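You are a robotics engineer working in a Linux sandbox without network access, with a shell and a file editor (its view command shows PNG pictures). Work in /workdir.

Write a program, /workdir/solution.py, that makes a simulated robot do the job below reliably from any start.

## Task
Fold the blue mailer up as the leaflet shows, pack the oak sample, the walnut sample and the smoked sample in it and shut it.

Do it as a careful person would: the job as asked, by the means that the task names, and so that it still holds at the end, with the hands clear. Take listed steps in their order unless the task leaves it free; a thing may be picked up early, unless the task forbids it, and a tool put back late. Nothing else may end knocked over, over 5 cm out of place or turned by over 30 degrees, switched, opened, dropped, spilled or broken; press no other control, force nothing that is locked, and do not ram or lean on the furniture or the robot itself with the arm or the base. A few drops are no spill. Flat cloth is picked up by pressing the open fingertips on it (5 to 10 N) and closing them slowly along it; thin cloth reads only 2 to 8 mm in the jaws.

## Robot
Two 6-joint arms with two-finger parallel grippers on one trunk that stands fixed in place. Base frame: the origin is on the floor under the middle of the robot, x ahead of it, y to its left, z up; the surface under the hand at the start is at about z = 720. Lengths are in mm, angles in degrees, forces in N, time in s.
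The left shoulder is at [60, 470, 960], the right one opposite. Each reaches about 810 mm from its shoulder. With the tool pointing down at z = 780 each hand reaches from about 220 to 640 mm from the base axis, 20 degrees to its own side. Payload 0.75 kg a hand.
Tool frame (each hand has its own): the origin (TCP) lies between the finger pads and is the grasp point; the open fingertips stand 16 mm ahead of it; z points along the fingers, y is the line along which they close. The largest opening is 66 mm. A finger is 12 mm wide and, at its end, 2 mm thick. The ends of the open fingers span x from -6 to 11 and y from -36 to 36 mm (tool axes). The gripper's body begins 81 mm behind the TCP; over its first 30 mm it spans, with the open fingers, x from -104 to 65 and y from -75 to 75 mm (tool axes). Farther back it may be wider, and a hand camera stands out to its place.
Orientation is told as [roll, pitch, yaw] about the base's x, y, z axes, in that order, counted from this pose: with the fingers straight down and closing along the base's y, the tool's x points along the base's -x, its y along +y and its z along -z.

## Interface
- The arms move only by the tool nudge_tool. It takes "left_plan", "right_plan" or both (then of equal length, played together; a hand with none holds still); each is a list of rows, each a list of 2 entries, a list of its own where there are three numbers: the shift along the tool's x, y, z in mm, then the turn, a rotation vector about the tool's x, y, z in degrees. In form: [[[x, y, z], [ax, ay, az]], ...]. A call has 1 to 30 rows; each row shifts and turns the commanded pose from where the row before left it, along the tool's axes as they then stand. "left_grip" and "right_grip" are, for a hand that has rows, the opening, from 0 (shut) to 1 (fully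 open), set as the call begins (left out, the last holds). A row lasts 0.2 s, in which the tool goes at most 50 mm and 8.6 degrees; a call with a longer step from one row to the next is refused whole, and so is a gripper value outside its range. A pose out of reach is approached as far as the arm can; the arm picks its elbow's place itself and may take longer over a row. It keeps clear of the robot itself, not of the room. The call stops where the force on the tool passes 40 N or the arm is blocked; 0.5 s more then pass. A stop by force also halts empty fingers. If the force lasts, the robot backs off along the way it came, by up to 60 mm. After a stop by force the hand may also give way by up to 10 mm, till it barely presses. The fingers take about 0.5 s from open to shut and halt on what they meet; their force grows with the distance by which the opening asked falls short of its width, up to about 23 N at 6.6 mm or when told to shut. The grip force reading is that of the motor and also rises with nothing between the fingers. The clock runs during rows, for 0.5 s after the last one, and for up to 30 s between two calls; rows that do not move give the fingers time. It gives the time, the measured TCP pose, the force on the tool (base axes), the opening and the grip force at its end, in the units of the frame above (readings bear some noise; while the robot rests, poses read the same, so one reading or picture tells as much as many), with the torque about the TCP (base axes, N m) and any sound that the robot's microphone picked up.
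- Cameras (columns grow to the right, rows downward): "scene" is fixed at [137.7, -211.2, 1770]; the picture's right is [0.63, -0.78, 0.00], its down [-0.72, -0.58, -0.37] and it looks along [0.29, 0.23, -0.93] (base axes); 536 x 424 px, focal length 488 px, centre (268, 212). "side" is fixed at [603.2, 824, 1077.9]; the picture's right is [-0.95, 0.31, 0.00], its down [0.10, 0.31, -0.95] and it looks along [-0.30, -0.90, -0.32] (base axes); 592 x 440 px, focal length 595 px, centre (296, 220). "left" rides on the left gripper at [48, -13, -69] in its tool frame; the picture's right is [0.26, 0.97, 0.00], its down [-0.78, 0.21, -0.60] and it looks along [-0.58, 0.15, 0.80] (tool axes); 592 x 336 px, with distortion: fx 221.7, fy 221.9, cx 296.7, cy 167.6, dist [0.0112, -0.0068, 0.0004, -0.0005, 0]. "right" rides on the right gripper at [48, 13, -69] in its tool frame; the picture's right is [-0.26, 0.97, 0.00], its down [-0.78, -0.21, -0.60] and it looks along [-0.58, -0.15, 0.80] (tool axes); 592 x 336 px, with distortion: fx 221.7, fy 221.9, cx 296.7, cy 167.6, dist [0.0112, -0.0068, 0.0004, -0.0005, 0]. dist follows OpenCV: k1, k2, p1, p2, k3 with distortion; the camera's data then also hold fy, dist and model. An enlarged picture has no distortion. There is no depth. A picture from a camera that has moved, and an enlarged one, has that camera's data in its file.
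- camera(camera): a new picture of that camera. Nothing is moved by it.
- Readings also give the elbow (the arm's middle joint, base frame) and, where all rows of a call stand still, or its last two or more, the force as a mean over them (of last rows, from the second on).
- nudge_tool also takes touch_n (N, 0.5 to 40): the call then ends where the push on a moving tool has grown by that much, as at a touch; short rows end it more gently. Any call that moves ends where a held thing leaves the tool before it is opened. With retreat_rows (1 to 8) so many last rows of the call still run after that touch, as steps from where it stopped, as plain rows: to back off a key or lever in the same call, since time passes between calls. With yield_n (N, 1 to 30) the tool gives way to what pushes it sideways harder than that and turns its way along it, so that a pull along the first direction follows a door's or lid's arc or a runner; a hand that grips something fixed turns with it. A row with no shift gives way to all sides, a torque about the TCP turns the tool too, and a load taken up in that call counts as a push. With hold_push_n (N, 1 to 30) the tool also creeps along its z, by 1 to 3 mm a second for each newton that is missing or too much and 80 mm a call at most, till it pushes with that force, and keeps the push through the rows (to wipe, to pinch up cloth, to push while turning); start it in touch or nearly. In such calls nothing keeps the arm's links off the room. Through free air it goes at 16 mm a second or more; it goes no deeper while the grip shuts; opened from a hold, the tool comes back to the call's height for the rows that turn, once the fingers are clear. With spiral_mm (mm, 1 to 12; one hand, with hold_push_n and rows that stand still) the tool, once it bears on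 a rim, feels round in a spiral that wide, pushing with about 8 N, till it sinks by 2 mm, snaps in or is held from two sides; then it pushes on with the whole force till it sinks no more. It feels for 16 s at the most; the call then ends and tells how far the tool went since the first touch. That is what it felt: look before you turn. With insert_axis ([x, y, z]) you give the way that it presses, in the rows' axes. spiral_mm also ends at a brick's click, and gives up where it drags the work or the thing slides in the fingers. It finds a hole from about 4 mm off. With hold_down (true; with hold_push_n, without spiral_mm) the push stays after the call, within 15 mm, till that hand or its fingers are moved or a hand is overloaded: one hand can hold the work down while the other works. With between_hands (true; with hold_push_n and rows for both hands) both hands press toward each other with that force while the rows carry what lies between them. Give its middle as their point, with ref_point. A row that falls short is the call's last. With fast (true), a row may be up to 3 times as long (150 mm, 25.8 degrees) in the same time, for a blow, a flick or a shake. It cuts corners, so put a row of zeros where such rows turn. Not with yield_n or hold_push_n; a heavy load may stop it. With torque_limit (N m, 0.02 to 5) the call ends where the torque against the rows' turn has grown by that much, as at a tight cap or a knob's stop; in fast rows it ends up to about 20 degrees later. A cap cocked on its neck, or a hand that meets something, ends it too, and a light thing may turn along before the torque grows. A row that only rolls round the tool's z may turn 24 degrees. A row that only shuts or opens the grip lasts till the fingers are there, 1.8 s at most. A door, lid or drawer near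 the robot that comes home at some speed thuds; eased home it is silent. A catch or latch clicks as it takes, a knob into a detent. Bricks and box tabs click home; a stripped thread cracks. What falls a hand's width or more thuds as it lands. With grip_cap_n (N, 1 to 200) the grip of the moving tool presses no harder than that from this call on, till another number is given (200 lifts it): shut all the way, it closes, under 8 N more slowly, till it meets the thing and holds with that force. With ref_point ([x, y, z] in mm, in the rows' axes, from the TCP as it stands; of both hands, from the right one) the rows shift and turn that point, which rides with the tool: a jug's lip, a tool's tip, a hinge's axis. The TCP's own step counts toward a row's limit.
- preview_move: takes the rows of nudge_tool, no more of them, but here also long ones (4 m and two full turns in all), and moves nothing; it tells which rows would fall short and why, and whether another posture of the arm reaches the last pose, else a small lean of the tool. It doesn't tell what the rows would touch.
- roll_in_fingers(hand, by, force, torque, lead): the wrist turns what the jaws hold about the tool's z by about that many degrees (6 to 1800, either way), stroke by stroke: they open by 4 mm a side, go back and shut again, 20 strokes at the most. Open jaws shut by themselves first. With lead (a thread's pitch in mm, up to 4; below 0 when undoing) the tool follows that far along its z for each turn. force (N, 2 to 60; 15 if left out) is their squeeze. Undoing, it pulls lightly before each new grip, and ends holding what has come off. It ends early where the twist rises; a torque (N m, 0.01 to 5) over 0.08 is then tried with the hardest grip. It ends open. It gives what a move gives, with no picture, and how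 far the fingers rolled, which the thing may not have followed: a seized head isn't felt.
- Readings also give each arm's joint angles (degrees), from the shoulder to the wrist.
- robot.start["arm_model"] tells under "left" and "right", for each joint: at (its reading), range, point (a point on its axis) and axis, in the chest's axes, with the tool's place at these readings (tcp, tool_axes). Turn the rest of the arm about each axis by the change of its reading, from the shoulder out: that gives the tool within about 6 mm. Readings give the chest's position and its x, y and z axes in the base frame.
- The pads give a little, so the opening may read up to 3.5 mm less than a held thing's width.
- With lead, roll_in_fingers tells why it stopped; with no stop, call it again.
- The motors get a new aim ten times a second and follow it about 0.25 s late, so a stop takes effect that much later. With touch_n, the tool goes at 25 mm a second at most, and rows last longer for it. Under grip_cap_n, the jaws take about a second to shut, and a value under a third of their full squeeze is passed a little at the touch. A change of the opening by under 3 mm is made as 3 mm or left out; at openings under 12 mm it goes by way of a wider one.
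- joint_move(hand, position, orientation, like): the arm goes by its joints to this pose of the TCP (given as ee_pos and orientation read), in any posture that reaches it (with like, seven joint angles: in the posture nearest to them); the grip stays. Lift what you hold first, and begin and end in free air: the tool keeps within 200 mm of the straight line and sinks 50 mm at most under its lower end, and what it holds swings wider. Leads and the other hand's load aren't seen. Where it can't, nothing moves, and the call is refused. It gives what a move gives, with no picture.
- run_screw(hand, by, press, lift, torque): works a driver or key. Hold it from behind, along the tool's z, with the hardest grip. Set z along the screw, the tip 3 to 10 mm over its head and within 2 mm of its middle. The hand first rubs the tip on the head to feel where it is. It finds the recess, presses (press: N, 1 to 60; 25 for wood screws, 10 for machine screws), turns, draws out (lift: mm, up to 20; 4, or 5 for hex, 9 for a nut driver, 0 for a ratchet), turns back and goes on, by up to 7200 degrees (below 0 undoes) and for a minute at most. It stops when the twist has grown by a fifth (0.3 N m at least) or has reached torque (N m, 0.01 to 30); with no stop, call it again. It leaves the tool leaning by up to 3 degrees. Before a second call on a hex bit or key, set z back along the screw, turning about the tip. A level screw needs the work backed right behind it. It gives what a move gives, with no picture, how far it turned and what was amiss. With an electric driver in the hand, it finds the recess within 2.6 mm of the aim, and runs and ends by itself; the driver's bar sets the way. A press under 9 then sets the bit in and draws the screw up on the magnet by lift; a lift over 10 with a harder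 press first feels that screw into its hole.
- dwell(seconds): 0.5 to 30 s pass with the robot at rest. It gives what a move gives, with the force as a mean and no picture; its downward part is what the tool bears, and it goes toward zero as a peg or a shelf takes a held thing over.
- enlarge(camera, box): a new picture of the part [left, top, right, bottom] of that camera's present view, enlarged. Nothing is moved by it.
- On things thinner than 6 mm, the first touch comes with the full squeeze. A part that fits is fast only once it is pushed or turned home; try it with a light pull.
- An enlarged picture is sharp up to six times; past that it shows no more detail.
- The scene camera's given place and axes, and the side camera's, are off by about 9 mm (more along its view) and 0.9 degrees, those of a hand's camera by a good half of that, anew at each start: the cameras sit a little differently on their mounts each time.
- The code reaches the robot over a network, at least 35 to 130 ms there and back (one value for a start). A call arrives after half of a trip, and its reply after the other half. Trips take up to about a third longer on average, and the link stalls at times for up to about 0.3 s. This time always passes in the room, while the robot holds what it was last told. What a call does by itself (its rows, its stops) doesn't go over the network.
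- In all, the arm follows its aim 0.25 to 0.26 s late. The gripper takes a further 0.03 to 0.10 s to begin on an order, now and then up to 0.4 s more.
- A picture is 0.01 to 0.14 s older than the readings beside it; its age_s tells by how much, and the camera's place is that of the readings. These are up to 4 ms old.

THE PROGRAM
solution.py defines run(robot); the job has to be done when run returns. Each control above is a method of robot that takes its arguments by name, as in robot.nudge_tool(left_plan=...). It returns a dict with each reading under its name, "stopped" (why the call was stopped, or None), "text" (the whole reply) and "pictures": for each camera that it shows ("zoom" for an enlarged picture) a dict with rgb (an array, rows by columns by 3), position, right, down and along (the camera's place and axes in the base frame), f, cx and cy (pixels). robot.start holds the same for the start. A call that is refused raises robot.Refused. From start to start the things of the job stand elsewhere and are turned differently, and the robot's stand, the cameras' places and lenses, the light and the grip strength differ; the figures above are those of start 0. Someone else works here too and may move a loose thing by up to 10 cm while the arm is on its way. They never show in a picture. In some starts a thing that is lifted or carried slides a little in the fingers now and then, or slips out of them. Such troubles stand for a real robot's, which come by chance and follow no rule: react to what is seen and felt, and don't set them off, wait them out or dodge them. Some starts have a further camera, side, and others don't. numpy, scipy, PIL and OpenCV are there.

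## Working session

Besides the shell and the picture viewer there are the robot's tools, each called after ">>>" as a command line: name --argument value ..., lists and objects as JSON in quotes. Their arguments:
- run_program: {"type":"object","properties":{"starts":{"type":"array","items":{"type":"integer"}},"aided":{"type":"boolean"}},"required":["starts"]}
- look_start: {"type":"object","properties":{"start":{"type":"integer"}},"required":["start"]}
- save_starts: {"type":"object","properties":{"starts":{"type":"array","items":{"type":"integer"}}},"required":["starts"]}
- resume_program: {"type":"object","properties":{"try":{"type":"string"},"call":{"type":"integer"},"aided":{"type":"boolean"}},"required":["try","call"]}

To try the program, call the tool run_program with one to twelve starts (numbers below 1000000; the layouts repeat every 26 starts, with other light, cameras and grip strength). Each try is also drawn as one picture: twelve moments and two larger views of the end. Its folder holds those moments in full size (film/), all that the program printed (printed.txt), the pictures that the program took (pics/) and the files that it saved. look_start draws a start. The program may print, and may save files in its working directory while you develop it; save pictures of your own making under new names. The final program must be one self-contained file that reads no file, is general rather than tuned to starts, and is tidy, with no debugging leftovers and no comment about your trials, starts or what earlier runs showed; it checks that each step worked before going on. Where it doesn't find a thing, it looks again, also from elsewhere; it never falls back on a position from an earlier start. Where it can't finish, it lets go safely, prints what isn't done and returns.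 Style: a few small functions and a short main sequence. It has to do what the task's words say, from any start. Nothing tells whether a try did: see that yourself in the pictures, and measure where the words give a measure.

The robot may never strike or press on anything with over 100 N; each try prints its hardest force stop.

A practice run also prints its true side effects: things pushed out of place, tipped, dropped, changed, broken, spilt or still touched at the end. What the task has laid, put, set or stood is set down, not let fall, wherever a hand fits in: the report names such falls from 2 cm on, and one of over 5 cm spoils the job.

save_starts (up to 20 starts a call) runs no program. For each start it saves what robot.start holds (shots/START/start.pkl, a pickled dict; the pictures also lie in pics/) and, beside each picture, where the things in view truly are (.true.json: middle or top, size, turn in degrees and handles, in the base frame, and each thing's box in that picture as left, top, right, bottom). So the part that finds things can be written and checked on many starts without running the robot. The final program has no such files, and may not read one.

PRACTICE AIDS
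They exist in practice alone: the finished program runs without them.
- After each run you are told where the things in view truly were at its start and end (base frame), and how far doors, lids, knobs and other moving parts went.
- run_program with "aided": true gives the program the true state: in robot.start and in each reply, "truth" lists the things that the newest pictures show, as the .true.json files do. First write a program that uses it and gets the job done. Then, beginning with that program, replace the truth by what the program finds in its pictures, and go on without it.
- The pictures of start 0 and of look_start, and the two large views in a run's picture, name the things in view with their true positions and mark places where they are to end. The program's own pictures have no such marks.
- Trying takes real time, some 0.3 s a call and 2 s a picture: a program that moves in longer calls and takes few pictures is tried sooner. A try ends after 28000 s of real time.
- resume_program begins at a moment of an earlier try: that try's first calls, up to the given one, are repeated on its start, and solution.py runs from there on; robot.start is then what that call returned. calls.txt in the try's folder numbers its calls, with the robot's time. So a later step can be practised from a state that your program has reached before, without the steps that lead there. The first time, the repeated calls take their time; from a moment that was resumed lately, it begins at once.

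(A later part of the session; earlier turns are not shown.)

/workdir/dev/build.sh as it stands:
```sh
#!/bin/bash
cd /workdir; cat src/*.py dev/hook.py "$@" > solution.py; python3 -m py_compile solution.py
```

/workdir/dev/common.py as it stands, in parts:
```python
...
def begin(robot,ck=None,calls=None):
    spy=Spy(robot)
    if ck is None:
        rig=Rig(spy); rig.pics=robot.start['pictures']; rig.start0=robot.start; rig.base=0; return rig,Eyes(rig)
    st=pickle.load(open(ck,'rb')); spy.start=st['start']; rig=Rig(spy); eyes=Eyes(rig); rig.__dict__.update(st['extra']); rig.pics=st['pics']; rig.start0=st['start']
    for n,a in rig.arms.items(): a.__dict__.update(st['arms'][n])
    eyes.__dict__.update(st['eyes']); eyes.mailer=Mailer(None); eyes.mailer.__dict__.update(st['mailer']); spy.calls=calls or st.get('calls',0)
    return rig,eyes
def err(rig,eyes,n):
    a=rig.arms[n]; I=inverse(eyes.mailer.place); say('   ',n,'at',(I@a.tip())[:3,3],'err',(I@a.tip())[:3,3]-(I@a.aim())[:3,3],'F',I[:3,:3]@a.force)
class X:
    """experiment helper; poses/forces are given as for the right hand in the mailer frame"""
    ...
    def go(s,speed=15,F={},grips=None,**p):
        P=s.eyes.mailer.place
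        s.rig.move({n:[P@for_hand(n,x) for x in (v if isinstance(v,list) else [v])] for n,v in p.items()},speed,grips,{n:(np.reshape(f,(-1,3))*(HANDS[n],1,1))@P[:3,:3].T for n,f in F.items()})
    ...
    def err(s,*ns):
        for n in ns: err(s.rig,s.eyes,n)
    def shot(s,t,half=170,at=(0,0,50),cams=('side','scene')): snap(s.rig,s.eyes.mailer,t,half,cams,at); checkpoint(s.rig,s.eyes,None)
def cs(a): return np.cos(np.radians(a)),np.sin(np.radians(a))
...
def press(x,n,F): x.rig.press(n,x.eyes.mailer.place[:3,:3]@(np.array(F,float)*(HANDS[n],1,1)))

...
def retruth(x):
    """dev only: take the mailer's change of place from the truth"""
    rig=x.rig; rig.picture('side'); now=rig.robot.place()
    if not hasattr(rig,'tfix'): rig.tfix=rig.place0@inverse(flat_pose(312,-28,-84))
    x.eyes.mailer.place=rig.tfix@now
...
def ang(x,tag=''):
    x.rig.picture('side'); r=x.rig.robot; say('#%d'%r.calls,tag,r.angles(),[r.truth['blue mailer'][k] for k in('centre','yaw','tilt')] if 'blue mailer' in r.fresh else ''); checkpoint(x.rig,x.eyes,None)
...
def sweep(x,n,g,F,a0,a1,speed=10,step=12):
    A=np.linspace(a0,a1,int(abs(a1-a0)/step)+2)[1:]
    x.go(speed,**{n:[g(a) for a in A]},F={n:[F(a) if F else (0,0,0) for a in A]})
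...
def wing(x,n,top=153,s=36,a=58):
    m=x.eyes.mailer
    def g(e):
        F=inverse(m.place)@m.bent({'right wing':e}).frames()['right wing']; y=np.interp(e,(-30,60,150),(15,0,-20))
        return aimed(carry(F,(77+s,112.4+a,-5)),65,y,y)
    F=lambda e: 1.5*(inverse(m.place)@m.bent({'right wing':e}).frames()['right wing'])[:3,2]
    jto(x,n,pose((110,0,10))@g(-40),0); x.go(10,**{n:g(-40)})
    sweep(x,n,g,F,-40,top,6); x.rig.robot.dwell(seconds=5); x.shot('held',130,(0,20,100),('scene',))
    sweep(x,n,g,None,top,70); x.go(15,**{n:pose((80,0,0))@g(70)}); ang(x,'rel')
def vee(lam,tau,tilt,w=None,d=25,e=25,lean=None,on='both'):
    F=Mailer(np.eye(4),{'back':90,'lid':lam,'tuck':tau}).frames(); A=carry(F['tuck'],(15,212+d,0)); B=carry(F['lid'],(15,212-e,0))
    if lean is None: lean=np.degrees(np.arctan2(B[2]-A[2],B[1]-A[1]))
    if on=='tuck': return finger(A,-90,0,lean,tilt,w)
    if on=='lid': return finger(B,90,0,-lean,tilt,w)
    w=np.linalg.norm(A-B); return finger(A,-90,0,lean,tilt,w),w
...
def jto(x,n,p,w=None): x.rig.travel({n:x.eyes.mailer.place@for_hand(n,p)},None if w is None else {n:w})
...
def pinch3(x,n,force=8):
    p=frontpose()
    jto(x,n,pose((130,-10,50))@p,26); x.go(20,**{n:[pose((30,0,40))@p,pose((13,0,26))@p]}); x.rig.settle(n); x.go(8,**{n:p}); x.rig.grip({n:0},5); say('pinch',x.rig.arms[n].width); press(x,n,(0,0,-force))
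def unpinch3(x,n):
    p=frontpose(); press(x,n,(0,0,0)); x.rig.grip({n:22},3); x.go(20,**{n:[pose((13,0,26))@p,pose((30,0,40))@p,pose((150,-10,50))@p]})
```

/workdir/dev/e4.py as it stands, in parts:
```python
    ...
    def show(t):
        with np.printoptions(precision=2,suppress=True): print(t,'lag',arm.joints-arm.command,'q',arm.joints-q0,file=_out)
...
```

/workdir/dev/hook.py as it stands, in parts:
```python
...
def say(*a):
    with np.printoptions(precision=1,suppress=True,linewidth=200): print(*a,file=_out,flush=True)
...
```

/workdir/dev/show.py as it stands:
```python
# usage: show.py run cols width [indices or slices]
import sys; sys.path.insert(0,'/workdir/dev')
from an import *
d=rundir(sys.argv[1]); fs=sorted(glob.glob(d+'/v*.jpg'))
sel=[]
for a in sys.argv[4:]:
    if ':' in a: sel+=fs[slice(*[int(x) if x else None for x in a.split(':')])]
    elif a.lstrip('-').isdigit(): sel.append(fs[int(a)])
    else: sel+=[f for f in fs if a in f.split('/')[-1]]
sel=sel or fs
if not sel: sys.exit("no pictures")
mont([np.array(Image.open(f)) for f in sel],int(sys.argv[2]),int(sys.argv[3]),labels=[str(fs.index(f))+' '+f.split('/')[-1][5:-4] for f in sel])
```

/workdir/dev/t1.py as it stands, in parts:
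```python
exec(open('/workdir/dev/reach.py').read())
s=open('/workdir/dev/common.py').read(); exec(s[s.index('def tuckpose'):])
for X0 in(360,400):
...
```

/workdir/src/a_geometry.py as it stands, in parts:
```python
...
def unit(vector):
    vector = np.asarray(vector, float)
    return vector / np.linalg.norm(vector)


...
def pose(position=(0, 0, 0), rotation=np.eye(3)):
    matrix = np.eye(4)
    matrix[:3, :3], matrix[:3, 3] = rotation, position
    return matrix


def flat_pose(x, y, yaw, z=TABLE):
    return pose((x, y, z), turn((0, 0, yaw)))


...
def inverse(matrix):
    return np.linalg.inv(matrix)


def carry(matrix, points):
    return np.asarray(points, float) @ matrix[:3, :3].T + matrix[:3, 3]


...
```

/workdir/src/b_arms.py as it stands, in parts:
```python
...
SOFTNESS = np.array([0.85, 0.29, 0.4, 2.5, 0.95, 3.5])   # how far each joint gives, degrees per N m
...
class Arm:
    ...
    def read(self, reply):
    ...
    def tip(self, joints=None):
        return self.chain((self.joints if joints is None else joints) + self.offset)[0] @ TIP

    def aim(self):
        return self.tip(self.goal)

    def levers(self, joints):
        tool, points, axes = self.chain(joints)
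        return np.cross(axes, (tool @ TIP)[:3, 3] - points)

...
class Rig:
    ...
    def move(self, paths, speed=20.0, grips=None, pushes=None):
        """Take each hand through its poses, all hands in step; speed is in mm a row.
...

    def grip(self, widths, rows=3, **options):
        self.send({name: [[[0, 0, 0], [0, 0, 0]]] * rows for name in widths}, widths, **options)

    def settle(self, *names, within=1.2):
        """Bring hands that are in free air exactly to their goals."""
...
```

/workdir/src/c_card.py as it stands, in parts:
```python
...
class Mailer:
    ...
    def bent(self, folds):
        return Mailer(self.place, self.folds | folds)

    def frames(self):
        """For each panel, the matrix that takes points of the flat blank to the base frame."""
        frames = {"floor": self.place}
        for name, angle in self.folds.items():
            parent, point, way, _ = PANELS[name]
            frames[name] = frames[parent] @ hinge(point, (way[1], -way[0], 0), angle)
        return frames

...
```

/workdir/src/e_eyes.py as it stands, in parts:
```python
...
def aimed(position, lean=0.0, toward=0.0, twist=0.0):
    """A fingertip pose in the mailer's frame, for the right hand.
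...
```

View /workdir/dev/a.png

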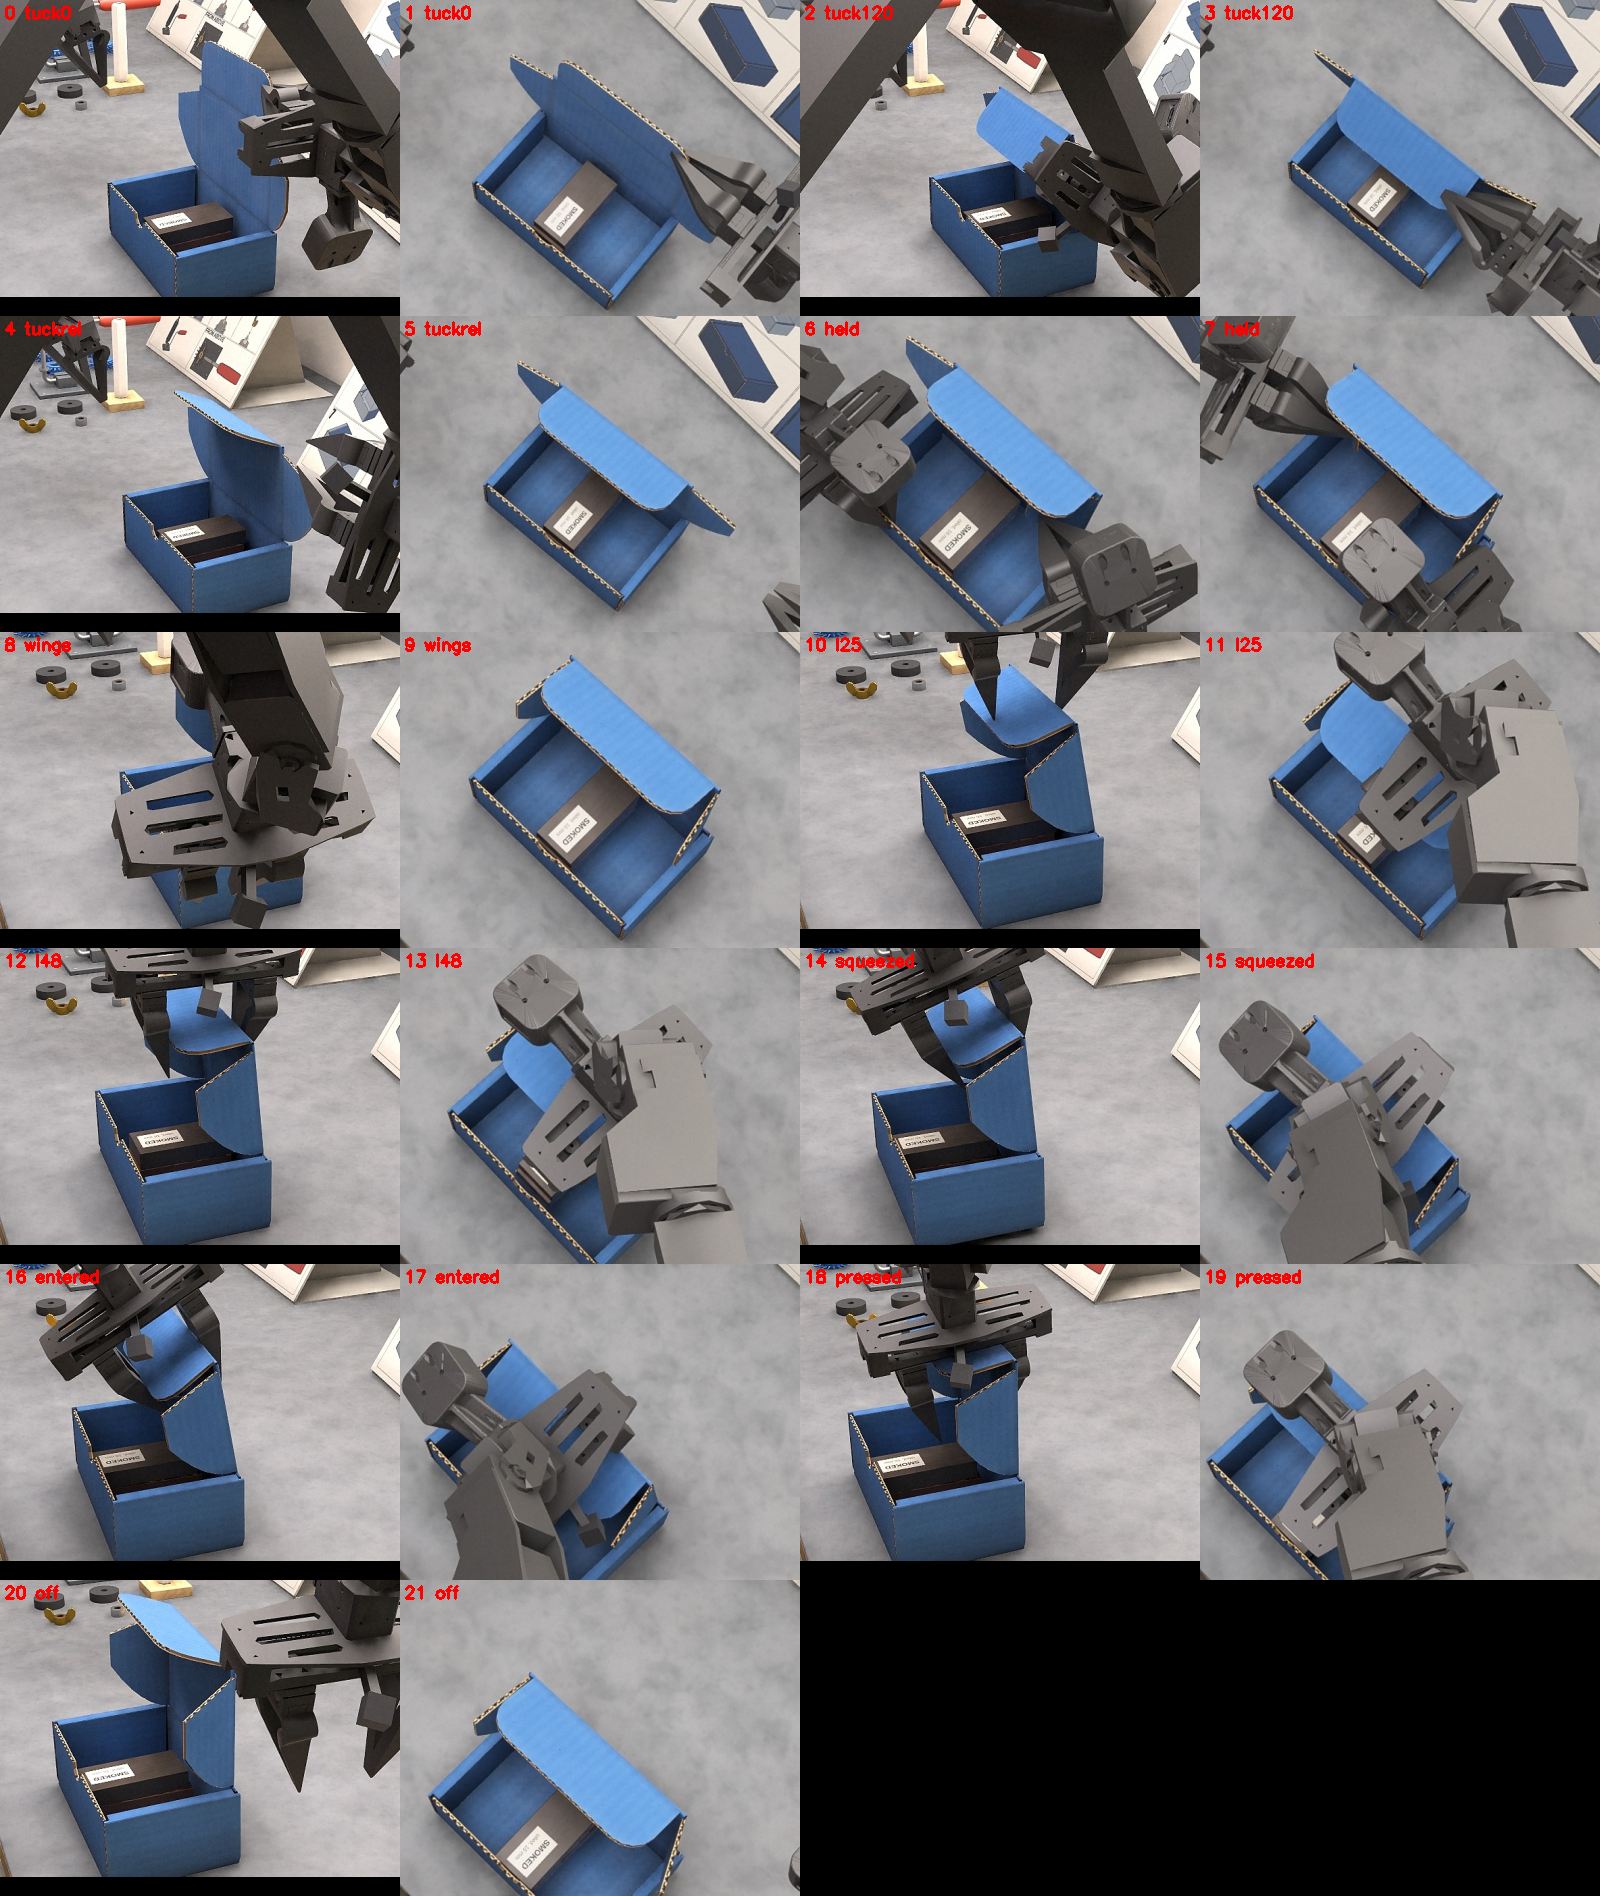

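```bash
cd /workdir
python3 - <<'EOF'
s=open('src/b_arms.py').read()
s=s.replace('''    def grip(self, widths''','''    def insist(self, name, way, most):
        """Push harder along a way, with `most` N at the most, till the fingertips are at their goal."""
        arm = self.arms[name]
        give = np.radians(SOFTNESS) @ (arm.levers(arm.goal) @ way) ** 2 / 1000
        for _ in range(5):
            short, spare = (arm.aim() - arm.tip())[:3, 3] @ way, most - arm.push @ way
            if short < 0.8 or spare < 0.1:
                break
            self.press(name, arm.push + way * min(short / give, spare))

    def grip(self, widths''')
open('src/b_arms.py','w').write(s)
s=open('dev/common.py').read()
s=s.replace("""sweep(x,n,g,F,-40,top,6); x.rig.robot.dwell(seconds=5); x.shot('held',130,(0,20,100),('scene',))""",
"""sweep(x,n,g,F,-40,top,6); x.err(n); ang(x,'swept'); x.rig.insist(n,unit(x.rig.arms[n].push),10); x.err(n); say(x.rig.arms[n].push); x.rig.robot.dwell(seconds=5); x.err(n); x.shot('held',130,(0,20,100),('scene',))""")
open('dev/common.py','w').write(s)
EOF
cat > dev/e24.py <<'EOF'
@safe
def run(robot):
    rig,eyes=begin(robot,'/workdir/runs/038_start25/ck_495.pkl'); x=X(rig,eyes); retruth(x)
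    jto(x,'right',aimed((260,0,170),25,0,0)); eyes.mailer.folds.update(tuck=65,lid=0)
    pinch3(x,'left',force=0); a=rig.arms['left']; to=flat_pose(380,0,-90)
    rig.move({'left':to@inverse(eyes.mailer.place)@a.aim()},5); eyes.mailer.place=to; press(x,'left',(0,0,-8)); retruth(x)
    wing(x,'right',155); eyes.mailer.folds['right wing']=90
    unpinch3(x,'left'); retruth(x); pinch3(x,'right'); retruth(x); wing(x,'left',155); eyes.mailer.folds['left wing']=90
    x.go(30,left=aimed((260,-20,130),30,0,0)); unpinch3(x,'right'); retruth(x); x.shot('wings',130,(0,0,80))
    eyes.mailer.folds.update(dict.fromkeys(['back','tuck','left wing','right wing','lid'],0))
    n='right'; t0=65
    g=lambda lam: vee(lam,t0+np.interp(lam,(0,10,50),(0,14,25)),np.interp(lam,(0,50),(25,12)),56,lean=0,on='tuck')
    jto(x,n,aimed((220,20,200),25,0,0)); x.go(30,**{n:[pose((0,0,30))@g(0)]},grips={n:56}); rig.settle(n)
    x.go(4,**{n:g(0)}); x.shot('l0',130,(0,0,80),('side',)); sweep(x,n,g,None,0,25,5); x.err(n); x.shot('l25',130,(0,0,80),('side',)); sweep(x,n,g,None,25,48,5); x.err(n); x.shot('l48',130,(0,0,80),('side',))
EOF
dev/build.sh dev/common.py dev/e24.py; python3 dev/dry.py | grep -v "\] finger -2 [a-z]* f./front" | tail -4
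```

```text
L1006[rig.move({'left':to@inverse(eyes.mailer.place] finger -5 left f+/front
L1008[unpinch3(x,'left'); retruth(x); pinch3(x,'rig] card 3 right rail/right wing
L1009[x.go(30,left=aimed((260,-20,130),30,0,0)); un] card 3 right rail/right wing
dry done
```

>>> resume_program --try "038_start25" --call 495 --aided true

```text
start 25: the program ran to its end; ended at 899 s after 63 calls; force stops 0; side effects: post box lid is still touched; post box flap is still touched; picture: runs/039_start25/film.png
truly, at the start (base frame, mm): blue mailer middle [312.0, -28.0, 721.0], turned -84.0 degrees; oak sample middle [549.0, 376.0, 728.0], turned 162.0 degrees; blue mailer inside top [316.0, -27.0, 723.0], turned -84.0 degrees; walnut sample middle [514.0, 273.0, 728.0], turned 127.0 degrees; smoked sample middle [447.0, -216.0, 728.0], turned -90.0 degrees; blue mailer right outer wall middle [324.0, -146.0, 721.0], turned to -0.0 degrees (shut 90.0, open 0.0); blue mailer back wall middle [393.0, -19.0, 721.0], turned to -0.0 degrees (shut 90.0, open 0.0); blue mailer right back ear middle [403.0, -126.0, 721.0], turned to 0.0 degrees (shut 90.0, open 0.0); blue mailer right wall top middle [327.0, -180.0, 721.0], turned to -0.0 degrees (shut 90.0, open 0.0); blue mailer front wall middle [230.0, -36.0, 721.0], turned to 0.0 degrees (shut 90.0, open 0.0); blue mailer right front ear middle [242.0, -143.0, 721.0], turned to -0.0 degrees (shut 90.0, open 0.0); blue mailer right inner wall middle [330.0, -212.0, 721.0], turned to -0.0 degrees (shut 90.0, open 0.0); blue mailer lid middle [473.0, -11.0, 721.0], turned to -0.0 degrees (shut 90.0, open 0.0); blue mailer right lid wing middle [483.0, -110.0, 721.0], turned to 0.0 degrees (shut 90.0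, open 0.0); blue mailer left inner wall middle [293.0, 157.0, 721.0], turned to -0.0 degrees (shut 90.0, open 0.0); blue mailer left back ear middle [381.0, 87.0, 721.0], turned to 0.0 degrees (shut 90.0, open 0.0)
truly, at the end (base frame, mm): blue mailer middle [347.0, -1.0, 721.0], turned -93.0 degrees; oak sample middle [348.0, 1.0, 731.0], turned 176.0 degrees; walnut sample middle [346.0, -2.0, 747.0], turned 177.0 degrees; smoked sample middle [350.0, -2.0, 763.0], turned 177.0 degrees; blue mailer tuck flap middle [361.0, -2.0, 876.0], turned to 95.6 degrees (shut 90.0, open 0.0); blue mailer lid middle [392.0, -4.0, 832.0], turned to 4.1 degrees (shut 90.0, open 0.0); blue mailer right lid wing middle [380.0, -102.0, 832.0], turned to 15.8 degrees (shut 90.0, open 0.0); blue mailer right wall top middle [342.0, -86.0, 783.0], turned to 82.0 degrees (shut 90.0, open 0.0); blue mailer back wall middle [397.0, -4.0, 752.0], turned to 91.3 degrees (shut 90.0, open 0.0); blue mailer left lid wing middle [388.0, 93.0, 831.0], turned to 27.2 degrees (shut 90.0, open 0.0); blue mailer left wall top middle [352.0, 84.0, 782.0], turned to 94.4 degrees (shut 90.0, open 0.0); blue mailer right inner wall middle [342.0, -83.0, 754.0], turned to 97.3 degrees (shut 90.0, open 0.0); blue mailer front wall middle [295.0, 2.0, 752.0], turned to 90.0 degrees (shut 90.0, open 0.0); blue mailer right outer wall middle [341.0, -90.0, 752.0], turned to 89.6 degrees (shut 90.0, open 0.0); blue mailer right front ear middle [313.0, -85.0, 751.0], turned to 89.5 degrees (shut 90.0, open 0.0); blue mailer left inner wall middle [351.0, 80.0, 752.0], turned to 84.9 degrees (shut 90.0, open 0.0)
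truly, parts that move: blue mailer right outer wall turns from 90 (shut) to 0 (open) degrees: -0 at the start, -0 to 89.6 on the way, 89.6 at the end; blue mailer back wall turns from 90 (shut) to 0 (open) degrees: -0 at the start, -0 to 91.3 on the way, 91.3 at the end; blue mailer right back ear turns from 90 (shut) to 0 (open) degrees: 0 at the start, 0 to 0 on the way, 0 at the end; blue mailer right wall top turns from 90 (shut) to 0 (open) degrees: -0 at the start, -0 to 82.1 on the way, 82 at the end; blue mailer front wall turns from 90 (shut) to 0 (open) degrees: 0 at the start, 0 to 91.2 on the way, 90 at the end; blue mailer right front ear turns from 90 (shut) to 0 (open) degrees: -0 at the start, -0 to 89.5 on the way, 89.5 at the end; blue mailer right inner wall turns from 90 (shut) to 0 (open) degrees: -0 at the start, -0 to 97.3 on the way, 97.3 at the end; blue mailer lid turns from 90 (shut) to 0 (open) degrees: -0 at the start, -0 to 13.1 on the way, 4.1 at the end
```

```bash
cd /workdir; R=$(ls runs|tail -1); cat runs/$R/log.txt; python3 dev/show.py ${R:0:3} 4 400
```

```text
pinch 2.5
    right at [ 64.9  51.8 119.5] err [17.8 21.4 -0.9] F [11.6 -3.5  6.1]
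#511 swept fw=90.1 lfe=89.6 liw=84.6 low=89.6 lwt=94.7 lid=9.8 riw=97.2 rlw=46.7 row=89.6 rwt=82.0 tf=64.8 [[381.0, 2.0, 722.0], -88.0, 0]
    right at [ 64.9  51.8 119.5] err [17.8 21.4 -0.9] F [11.6 -3.5  6.1]
[ 1.3  0.7 -0. ]
    right at [ 64.9  51.8 119.5] err [17.8 21.4 -0.9] F [11.6 -3.5  6.1]
#513 held fw=90.1 lfe=89.6 liw=84.7 low=89.6 lwt=94.7 lid=9.8 riw=97.2 rlw=46.7 row=89.6 rwt=82.0 tf=64.8 box [[380.0, 2.0, 722.0], -88.0, 1]
#516 rel bw=91.0 fw=89.6 lfe=89.5 liw=84.7 llw=-1.4 low=89.6 lwt=94.6 lid=1.5 rlw=24.8 rwt=82.0 tf=64.8 [[371.0, -4.0, 722.0], -92.0, 1]
pinch 2.5
    left at [-69.3  54.2 121.3] err [-22.1  23.8   0.9] F [-13.6  -2.7   3.7]
#534 swept fw=90.8 liw=84.8 llw=50.6 low=89.6 lwt=94.5 lid=7.8 rfe=89.5 riw=97.3 row=89.6 rwt=82.0 tf=64.8 [[377.0, -6.0, 723.0], -94.0, 1]
    left at [-69.3  54.2 121.3] err [-22.1  23.8   0.9] F [-13.6  -2.7   3.7]
[ 1.3 -0.7 -0. ]
    left at [-69.3  54.2 121.3] err [-22.1  23.8   0.9] F [-13.6  -2.7   3.7]
#536 held fw=90.8 liw=84.8 llw=51.1 low=89.6 lwt=94.5 lid=7.8 rfe=89.5 riw=97.3 row=89.6 rwt=82.0 tf=64.8 box [[377.0, -7.0, 723.0], -94.0, 1]
#539 rel bw=91.0 fw=89.8 llw=27.4 low=89.6 lwt=94.5 lid=1.6 rfe=89.5 riw=97.3 rlw=15.6 row=89.6 rwt=82.0 [[368.0, 0.0, 721.0], -88.0, 0]
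#546 wings fw=90.0 lfe=89.5 liw=84.8 llw=27.4 low=89.6 lwt=94.5 rfe=89.5 riw=97.3 rlw=15.6 row=89.6 rwt=82.0 box [[372.0, 0.0, 721.0], -91.0, 0]
#554 l0 bw=90.8 lbe=89.5 liw=84.8 llw=27.4 lwt=94.5 lid=1.4 riw=97.3 rlw=15.6 row=89.6 rwt=82.0 tf=67.9 box [[372.0, 0.0, 721.0], -91.0, 0]
    right at [  9.7  16.2 149.6] err [0.4 3.  1.4] F [-7.2  6.7  1.3]
#556 l25 bw=91.3 fw=90.0 llw=27.3 lwt=94.5 lid=8.3 rfe=89.5 riw=97.3 rlw=15.7 row=89.6 rwt=82.0 tf=99.4 box [[372.0, -1.0, 721.0], -91.0, 0]
    right at [ 12.8  -6.2 114.8] err [3.7 6.4 1.9] F [ 5.3 -0.9  3.3]
#558 l48 bw=91.3 fw=90.0 llw=27.2 lwt=94.4 lid=4.1 rfe=89.5 riw=97.3 rlw=15.8 row=89.6 rwt=82.0 tf=95.6 box [[347.0, -1.0, 721.0], -93.0, 0]
```

```bash
cd /workdir; cat >> dev/common.py <<'EOF'
def wing(x,n,top=155,s=38,a=58,f=3):
    m=x.eyes.mailer; I=inverse(m.place)
    fr=lambda e: I@m.bent({'right wing':e,'lid':np.interp(e,(-20,10,70,130),(0,7,7,-2))}).frames()['right wing']
    def g(e):
        y=np.interp(e,(-30,60,150),(15,0,-20)); return aimed(carry(fr(e),(77+s,112.4+a,-5)),65,y,y)
    F=lambda e: np.interp(e,(-20,10,150),(0,0.7*f,f))*fr(e)[:3,2]
    jto(x,n,pose((110,0,10))@g(-40),0); x.go(10,**{n:g(-40)})
    for e0,e1 in((-40,45),(45,90),(90,125),(125,top)): sweep(x,n,g,F,e0,e1,6); x.err(n); ang(x,'e%d'%e1)
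    x.rig.insist(n,unit(x.rig.arms[n].push),8); x.err(n); say(x.rig.arms[n].push); x.rig.robot.dwell(seconds=5); x.err(n); x.shot('held',130,(0,20,100),('scene',))
    sweep(x,n,g,None,top,70); x.go(15,**{n:pose((80,0,0))@g(70)}); ang(x,'rel')
def vgrip(x,n,t0=65,tq=120):
    rig=x.rig; tilt=lambda lam: np.interp(lam,(0,60),(20,8))
    p=vee(0,t0,tilt(0),56,lean=-25,on='lid'); jto(x,n,aimed((200,30,210),25,0,0)); x.go(30,**{n:[pose((0,14,36))@p]},grips={n:56}); rig.settle(n); x.go(6,**{n:p}); x.shot('straddle',130,(0,0,100),('side',))
    for tau in(85,102,tq):
        p,w=vee(0,tau,tilt(0)); x.go(3,**{n:p},grips={n:w}); rig.grip({n:w},1); x.err(n); ang(x,'w%.0f'%w)
    x.shot('squeezed',130,(0,0,100),('side',)); press(x,n,(0,0,-5))
    g=lambda lam: vee(lam,tq,tilt(lam))[0]
    for l0,l1 in((0,15),(15,30),(30,48),(48,63)):
        sweep(x,n,g,lambda l:(0,-1.5*cs(l)[0],-np.interp(l,(20,50),(5,2))),l0,l1,4,6); x.err(n); x.shot('l%d'%l1,130,(0,0,80),('side',))
def lid_home(x,n):
    rig=x.rig; p=lambda lam,w: vee(lam,100,np.interp(lam,(60,90),(8,12)),w,lean=np.interp(lam,(63,90),(33,5)),on='lid')
    x.go(3,**{n:p(64,36)},grips={n:36}); rig.grip({n:36},1); ang(x,'w36')
    x.go(3,**{n:p(67,48)},grips={n:48}); ang(x,'w48')
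    x.go(3,**{n:[p(l,48) for l in(70,80,90)]},F={n:(0,0,-3)}); x.err(n); x.shot('90',130,(0,0,60),('side',)); press(x,n,(0,0,-10)); rig.robot.dwell(seconds=5); x.shot('pressed',130,(0,0,60),('side',))
    press(x,n,(0,0,0)); x.go(3,**{n:pose((0,0,20))@p(90,48)}); x.go(20,**{n:[pose((0,0,90))@p(90,48),aimed((250,0,170),15,0,0)]}); x.shot('off',130,(0,0,60)); rig.robot.dwell(seconds=10); ang(x,'later')
EOF
cat > dev/e24.py <<'EOF'
@safe
def run(robot):
    rig,eyes=begin(robot,'/workdir/runs/038_start25/ck_495.pkl'); x=X(rig,eyes); retruth(x)
    jto(x,'right',aimed((260,0,170),25,0,0)); eyes.mailer.folds.update(tuck=65,lid=0)
    pinch3(x,'left',force=0); a=rig.arms['left']; to=flat_pose(380,0,-90)
    rig.move({'left':to@inverse(eyes.mailer.place)@a.aim()},5); eyes.mailer.place=to; press(x,'left',(0,0,-8)); retruth(x)
    wing(x,'right'); eyes.mailer.folds['right wing']=90
    unpinch3(x,'left'); retruth(x); pinch3(x,'right'); retruth(x); wing(x,'left'); eyes.mailer.folds['left wing']=90
    x.go(30,left=aimed((260,-20,130),30,0,0)); unpinch3(x,'right'); retruth(x); x.shot('wings',130,(0,0,80),('scene',))
    eyes.mailer.folds.update(dict.fromkeys(['back','tuck','left wing','right wing','lid'],0))
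    vgrip(x,'right'); lid_home(x,'right')
EOF
dev/build.sh dev/common.py dev/e24.py; python3 dev/dry.py | grep -v "\] finger -2 [a-z]* f./front" | tail -8
```

```text
L1031[rig.move({'left':to@inverse(eyes.mailer.place] finger -5 left f+/front
L1033[unpinch3(x,'left'); retruth(x); pinch3(x,'rig] card 3 right rail/right wing
L1034[x.go(30,left=aimed((260,-20,130),30,0,0)); un] card 3 right rail/right wing
L1036[vgrip(x,'right'); lid_home(x,'right')] the right hand cannot reach [422.  -9. 907.]
TROUBLE the right hand cannot reach [422.  -9. 907.]
dry done
```

```bash
cd /workdir; python3 - <<'EOF'
s=open('dev/common.py').read()
i=s.index('def vgrip'); j=s.index('def lid_home')
s=s[:i]+'''def vee2(lam,tau,tilt,rho,d=25):
    e=d*cs(180-tau-rho)[0]/cs(rho)[0]
    return vee(lam,tau,tilt,d=d,e=e)
def vgrip(x,n,t0=65,tq=120):
    rig=x.rig; tilt=lambda lam: np.interp(lam,(0,60),(25,8))
    p=vee(0,t0,tilt(0),56,e=14,lean=-15,on='lid'); jto(x,n,aimed((200,30,200),25,0,0)); x.go(30,**{n:[pose((10,6,34))@p]},grips={n:56}); rig.settle(n); x.go(6,**{n:p}); x.shot('straddle',130,(0,0,100),('side',))
    for tau,d in((90,36),(105,32),(tq,27)):
        p,w=vee2(0,tau,tilt(0),18,d); x.go(3,**{n:p},grips={n:w}); rig.grip({n:w},1); x.err(n); ang(x,'w%.0f'%w)
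    x.shot('squeezed',130,(0,0,100),('side',)); press(x,n,(0,0,-5))
    g=lambda lam: vee2(lam,tq,tilt(lam),np.interp(lam,(0,60),(18,28)),np.interp(lam,(0,60),(27,25)))[0]
    for l0,l1 in((0,15),(15,30),(30,48),(48,63)):
        sweep(x,n,g,lambda l:(0,-1.5*cs(l)[0],-np.interp(l,(20,50),(5,2))),l0,l1,4,6); x.err(n); x.shot('l%d'%l1,130,(0,0,80),('side',))
'''+s[j:]
open('dev/common.py','w').write(s)
EOF
sed -i 's/flat_pose(380,0,-90)/flat_pose(375,-25,-90)/' dev/e24.py
dev/build.sh dev/common.py dev/e24.py; python3 dev/dry.py | grep -v "\] finger -2 [a-z]* f./front" | tail -8
```

```text
L1034[rig.move({'left':to@inverse(eyes.mailer.place] finger -6 left f+/front
L1036[unpinch3(x,'left'); retruth(x); pinch3(x,'rig] card 3 right rail/right wing
L1037[x.go(30,left=aimed((260,-20,130),30,0,0)); un] card 3 right rail/right wing
dry done
```

>>> resume_program --try "038_start25" --call 495 --aided true

```text
start 25: the program ran to its end; ended at 950 s after 106 calls; force stops 0; side effects: none; picture: runs/040_start25/film.png
truly, at the start (base frame, mm): blue mailer middle [312.0, -28.0, 721.0], turned -84.0 degrees; oak sample middle [549.0, 376.0, 728.0], turned 162.0 degrees; blue mailer inside top [316.0, -27.0, 723.0], turned -84.0 degrees; walnut sample middle [514.0, 273.0, 728.0], turned 127.0 degrees; smoked sample middle [447.0, -216.0, 728.0], turned -90.0 degrees; blue mailer right outer wall middle [324.0, -146.0, 721.0], turned to -0.0 degrees (shut 90.0, open 0.0); blue mailer back wall middle [393.0, -19.0, 721.0], turned to -0.0 degrees (shut 90.0, open 0.0); blue mailer right back ear middle [403.0, -126.0, 721.0], turned to 0.0 degrees (shut 90.0, open 0.0); blue mailer right wall top middle [327.0, -180.0, 721.0], turned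 to -0.0 degrees (shut 90.0, open 0.0); blue mailer front wall middle [230.0, -36.0, 721.0], turned to 0.0 degrees (shut 90.0, open 0.0); blue mailer right front ear middle [242.0, -143.0, 721.0], turned to -0.0 degrees (shut 90.0, open 0.0); blue mailer right inner wall middle [330.0, -212.0, 721.0], turned to -0.0 degrees (shut 90.0, open 0.0); blue mailer lid middle [473.0, -11.0, 721.0], turned to -0.0 degrees (shut 90.0, open 0.0); blue mailer right lid wing middle [483.0, -110.0, 721.0], turned to 0.0 degrees (shut 90.0, open 0.0); blue mailer left inner wall middle [293.0, 157.0, 721.0], turned to -0.0 degrees (shut 90.0, open 0.0); blue mailer left back ear middle [381.0, 87.0, 721.0], turned to 0.0 degrees (shut 90.0, open 0.0)
truly, at the end (base frame, mm): blue mailer middle [338.0, -163.0, 721.0], turned -88.0 degrees; oak sample middle [336.0, -164.0, 731.0], turned -179.0 degrees; blue mailer inside top [342.0, -163.0, 723.0], turned -88.0 degrees; walnut sample middle [335.0, -167.0, 747.0], turned -178.0 degrees; smoked sample middle [338.0, -169.0, 763.0], turned -179.0 degrees; blue mailer right lid wing middle [381.0, -259.0, 831.0], turned to 20.0 degrees (shut 90.0, open 0.0); blue mailer tuck flap middle [353.0, -163.0, 888.0], turned to 68.9 degrees (shut 90.0, open 0.0); blue mailer right wall top middle [342.0, -248.0, 783.0], turned to 81.9 degrees (shut 90.0, open 0.0); blue mailer lid middle [385.0, -161.0, 832.0], turned to 6.7 degrees (shut 90.0, open 0.0); blue mailer right inner wall middle [342.0, -244.0, 754.0], turned to 97.4 degrees (shut 90.0, open 0.0); blue mailer right outer wall middle [342.0, -252.0, 752.0], turned to 89.6 degrees (shut 90.0, open 0.0); blue mailer right front ear middle [313.0, -249.0, 751.0], turned to 89.5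 degrees (shut 90.0, open 0.0); blue mailer back wall middle [390.0, -161.0, 752.0], turned to 89.5 degrees (shut 90.0, open 0.0); blue mailer front wall middle [287.0, -165.0, 752.0], turned to 89.8 degrees (shut 90.0, open 0.0); blue mailer left lid wing middle [360.0, -84.0, 830.0], turned to 88.0 degrees (shut 90.0, open 0.0); blue mailer left wall top middle [335.0, -78.0, 782.0], turned to 94.1 degrees (shut 90.0, open 0.0)
truly, parts that move: blue mailer right outer wall turns from 90 (shut) to 0 (open) degrees: -0 at the start, -0 to 89.6 on the way, 89.6 at the end; blue mailer back wall turns from 90 (shut) to 0 (open) degrees: -0 at the start, -0 to 91.3 on the way, 89.5 at the end; blue mailer right back ear turns from 90 (shut) to 0 (open) degrees: 0 at the start, 0 to 0 on the way, 0 at the end; blue mailer right wall top turns from 90 (shut) to 0 (open) degrees: -0 at the start, -0 to 82.1 on the way, 81.9 at the end; blue mailer front wall turns from 90 (shut) to 0 (open) degrees: 0 at the start, 0 to 91.3 on the way, 89.8 at the end; blue mailer right front ear turns from 90 (shut) to 0 (open) degrees: -0 at the start, -0 to 89.5 on the way, 89.5 at the end; blue mailer right inner wall turns from 90 (shut) to 0 (open) degrees: -0 at the start, -0 to 97.4 on the way, 97.4 at the end; blue mailer lid turns from 90 (shut) to 0 (open) degrees: -0 at the start, -9.8 to 26.4 on the way, 6.7 at the end
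```

```bash
cd /workdir; cat > dev/log.sh <<'EOF'
#!/bin/bash
# log.sh regex-of-angles-to-drop cols width
cd /workdir; R=$(ls runs|tail -1); sed -E "s/ (${1:-xxx})=[-0-9.]+//g; s/\.0([],])/\1/g; s/ +/ /g" runs/$R/log.txt; python3 dev/show.py ${R:0:3} ${2:-4} ${3:-400}; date
EOF
chmod +x dev/log.sh; dev/log.sh '[lr](iw|ow|wt|fe|be)'
```

```text
pinch 2.5
 right at [107.7 21.4 118. ] err [-0.8 -0.9 0.7] F [0.1 9.4 0. ]
#510 e45 fw=91.0 llw=1.1 rlw=26.3 [[374, -27, 724], -90, 3]
 right at [ 89.3 19.2 119.4] err [5.8 9.6 1.8] F [ 2.8 8.7 -0.1]
#512 e90 fw=91.3 lid=9.4 rlw=52.8 [[374, -27, 725], -90, 3]
 right at [ 72.6 34.5 124.4] err [12.1 16.6 3.2] F [ 6.9 1.9 -3.4]
#514 e125 fw=91.2 lid=10.7 rlw=37.6 tf=64.8 [[374, -26, 724], -90, 3]
 right at [ 65. 54.2 122.4] err [19.7 22.6 1.3] F [11.5 -3.1 3.9]
#516 e155 fw=90.1 lid=7.5 rlw=49.7 tf=64.8 [[378, -22, 722], -87, 1]
 right at [ 65. 54.2 122.4] err [19.7 22.6 1.3] F [11.5 -3.1 3.9]
[ 2.7 1.3 -0.1]
 right at [ 65. 54.2 122.4] err [19.7 22.6 1.3] F [11.5 -3.1 3.9]
#518 held fw=90.1 lid=7.5 rlw=49.9 tf=64.8 box [[378, -21, 723], -87, 1]
#521 rel bw=91.0 fw=89.7 llw=-1.4 lid=1.6 rlw=26.2 [[367, -29, 722], -93, 1]
pinch 2.5
 left at [-109. 25.4 116.6] err [-0.6 3.1 -0.7] F [1.5 9.3 0.1]
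#541 e45 fw=91.0 llw=26.8 rlw=16.4 [[369, -27, 723], -90, 1]
 left at [-80.8 10.3 117.8] err [2.7 0.7 0.1] F [ 2.1 6.5 -6. ]
#543 e90 fw=89.9 llw=91.8 lid=1.4 tf=64.8 [[369, -26, 722], -90, 0]
 left at [-61. 19.9 119.5] err [-0.4 2. -1.7] F [-5.6 -3.2 -0.2]
#545 e125 fw=89.8 llw=122.8 lid=-2.2 tf=64.8 [[369, -27, 721], -90, 0]
 left at [-48.1 37.9 124.4] err [-2.8 6.3 3.3] F [-6.5 -5.2 3.6]
#547 e155 fw=89.8 llw=150.5 lid=-4.8 tf=64.8 [[369, -27, 721], -90, 0]
 left at [-48.1 37.9 124.4] err [-2.8 6.3 3.3] F [-6.5 -5.2 3.6]
[ 2.7 -1.3 -0.1]
 left at [-48.1 37.9 124.4] err [-2.8 6.3 3.3] F [-6.5 -5.2 3.6]
#549 held fw=89.8 llw=151.2 lid=-4.8 tf=64.8 box [[369, -26, 721], -90, 0]
#552 rel bw=89.2 fw=89.8 llw=88.3 lid=-1.4 rlw=19.6 [[369, -26, 722], -90, 0]
#558 wings fw=89.8 llw=88.3 rlw=19.6 box [[370, -26, 721], -90, 0]
#564 straddle bw=89.4 fw=89.8 llw=88.3 lid=-8.0 rlw=19.6 tf=78.7 box [[360, -22, 722], -92, 1]
 right at [ 11.9 37.6 158.8] err [ 2.4 2.5 -0.5] F [ 7.8 -9.3 0.6]
#567 w40 bw=89.4 fw=89.8 llw=88.3 lid=-9.8 rlw=19.6 tf=82.9 [[346, -22, 728], -92, 7]
 right at [ 12. 45.5 156.1] err [2.5 8.1 4.3] F [ 7.1 -7.1 4.9]
#570 w35 bw=89.4 fw=89.8 llw=88.3 lid=-8.5 rlw=19.6 tf=86.0 [[347, -22, 731], -92, 11]
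 right at [ 12.2 50.8 154.4] err [2.6 9.8 6.6] F [ 7.7 -6.9 4.8]
#573 w27 bw=89.4 fw=89.8 llw=88.3 lid=-6.8 rlw=19.6 tf=87.6 [[347, -22, 734], -92, 14]
#574 squeezed bw=89.4 fw=89.8 llw=88.3 lid=-6.8 rlw=19.6 tf=87.6 box [[347, -22, 734], -92, 14]
 right at [ 11.8 28.3 153.8] err [ 2.4 8.7 12.3] F [-1.6 8.3 12.5]
#577 l15 bw=89.4 fw=89.8 llw=88.3 lid=-6.4 rlw=19.7 tf=93.1 box [[344, -22, 727], -92, 6]
 right at [ 10.5 12.1 149.9] err [ 1.3 11.5 19.8] F [ 1.2 4.8 16.3]
#579 l30 bw=89.4 fw=89.8 llw=88.3 lid=-6.4 rlw=19.7 tf=100.8 box [[343, -21, 722], -93, 0]
 right at [ 5. -17.1 115.7] err [-4.2 0. 5.1] F [-3. 2.6 5.9]
#581 l48 bw=91.3 fw=89.8 llw=88.3 lid=11.9 rlw=19.8 tf=127.6 box [[333, -17, 721], -91, 0]
 #582 stopped in row 2 (right hand): the held thing left the tool; the commanded pose is now the measured one
 right at [ 11.9 -24.6 90.5] err [ 1.7 2.1 -0.3] F [-0.5 1.2 6. ]
#584 l63 bw=91.3 fw=89.8 llw=88.2 lid=26.4 rlw=19.9 tf=152.2 box [[322, -20, 721], -92, 0]
#587 w36 bw=91.3 fw=89.8 llw=88.2 lid=23.6 rlw=19.9 tf=136.7 [[318, -19, 722], -91, 0]
#589 w48 bw=91.3 fw=89.8 llw=88.2 lid=18.3 rlw=19.9 tf=86.5 [[309, -19, 722], -92, 0]
 right at [ 8.8 -33.9 76.7] err [-0.3 13.2 13.7] F [ 8.6 -4.2 18. ]
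#591 90 bw=90.0 fw=89.8 llw=88.2 lid=7.0 rlw=19.9 tf=96.0 box [[305, -19, 724], -92, 3]
#594 pressed bw=89.8 fw=89.8 llw=88.2 lid=7.1 rlw=19.9 tf=98.8 box [[306, -19, 724], -92, 3]
#599 off bw=89.5 fw=89.8 llw=88.0 lid=6.7 rlw=20.0 tf=68.9 box [[338, -163, 721], -88, 0]
#601 later bw=89.5 fw=89.8 llw=88.0 lid=6.7 rlw=20.0 tf=68.9 [[338, -163, 721], -88, 0]
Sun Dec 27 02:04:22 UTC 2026
```

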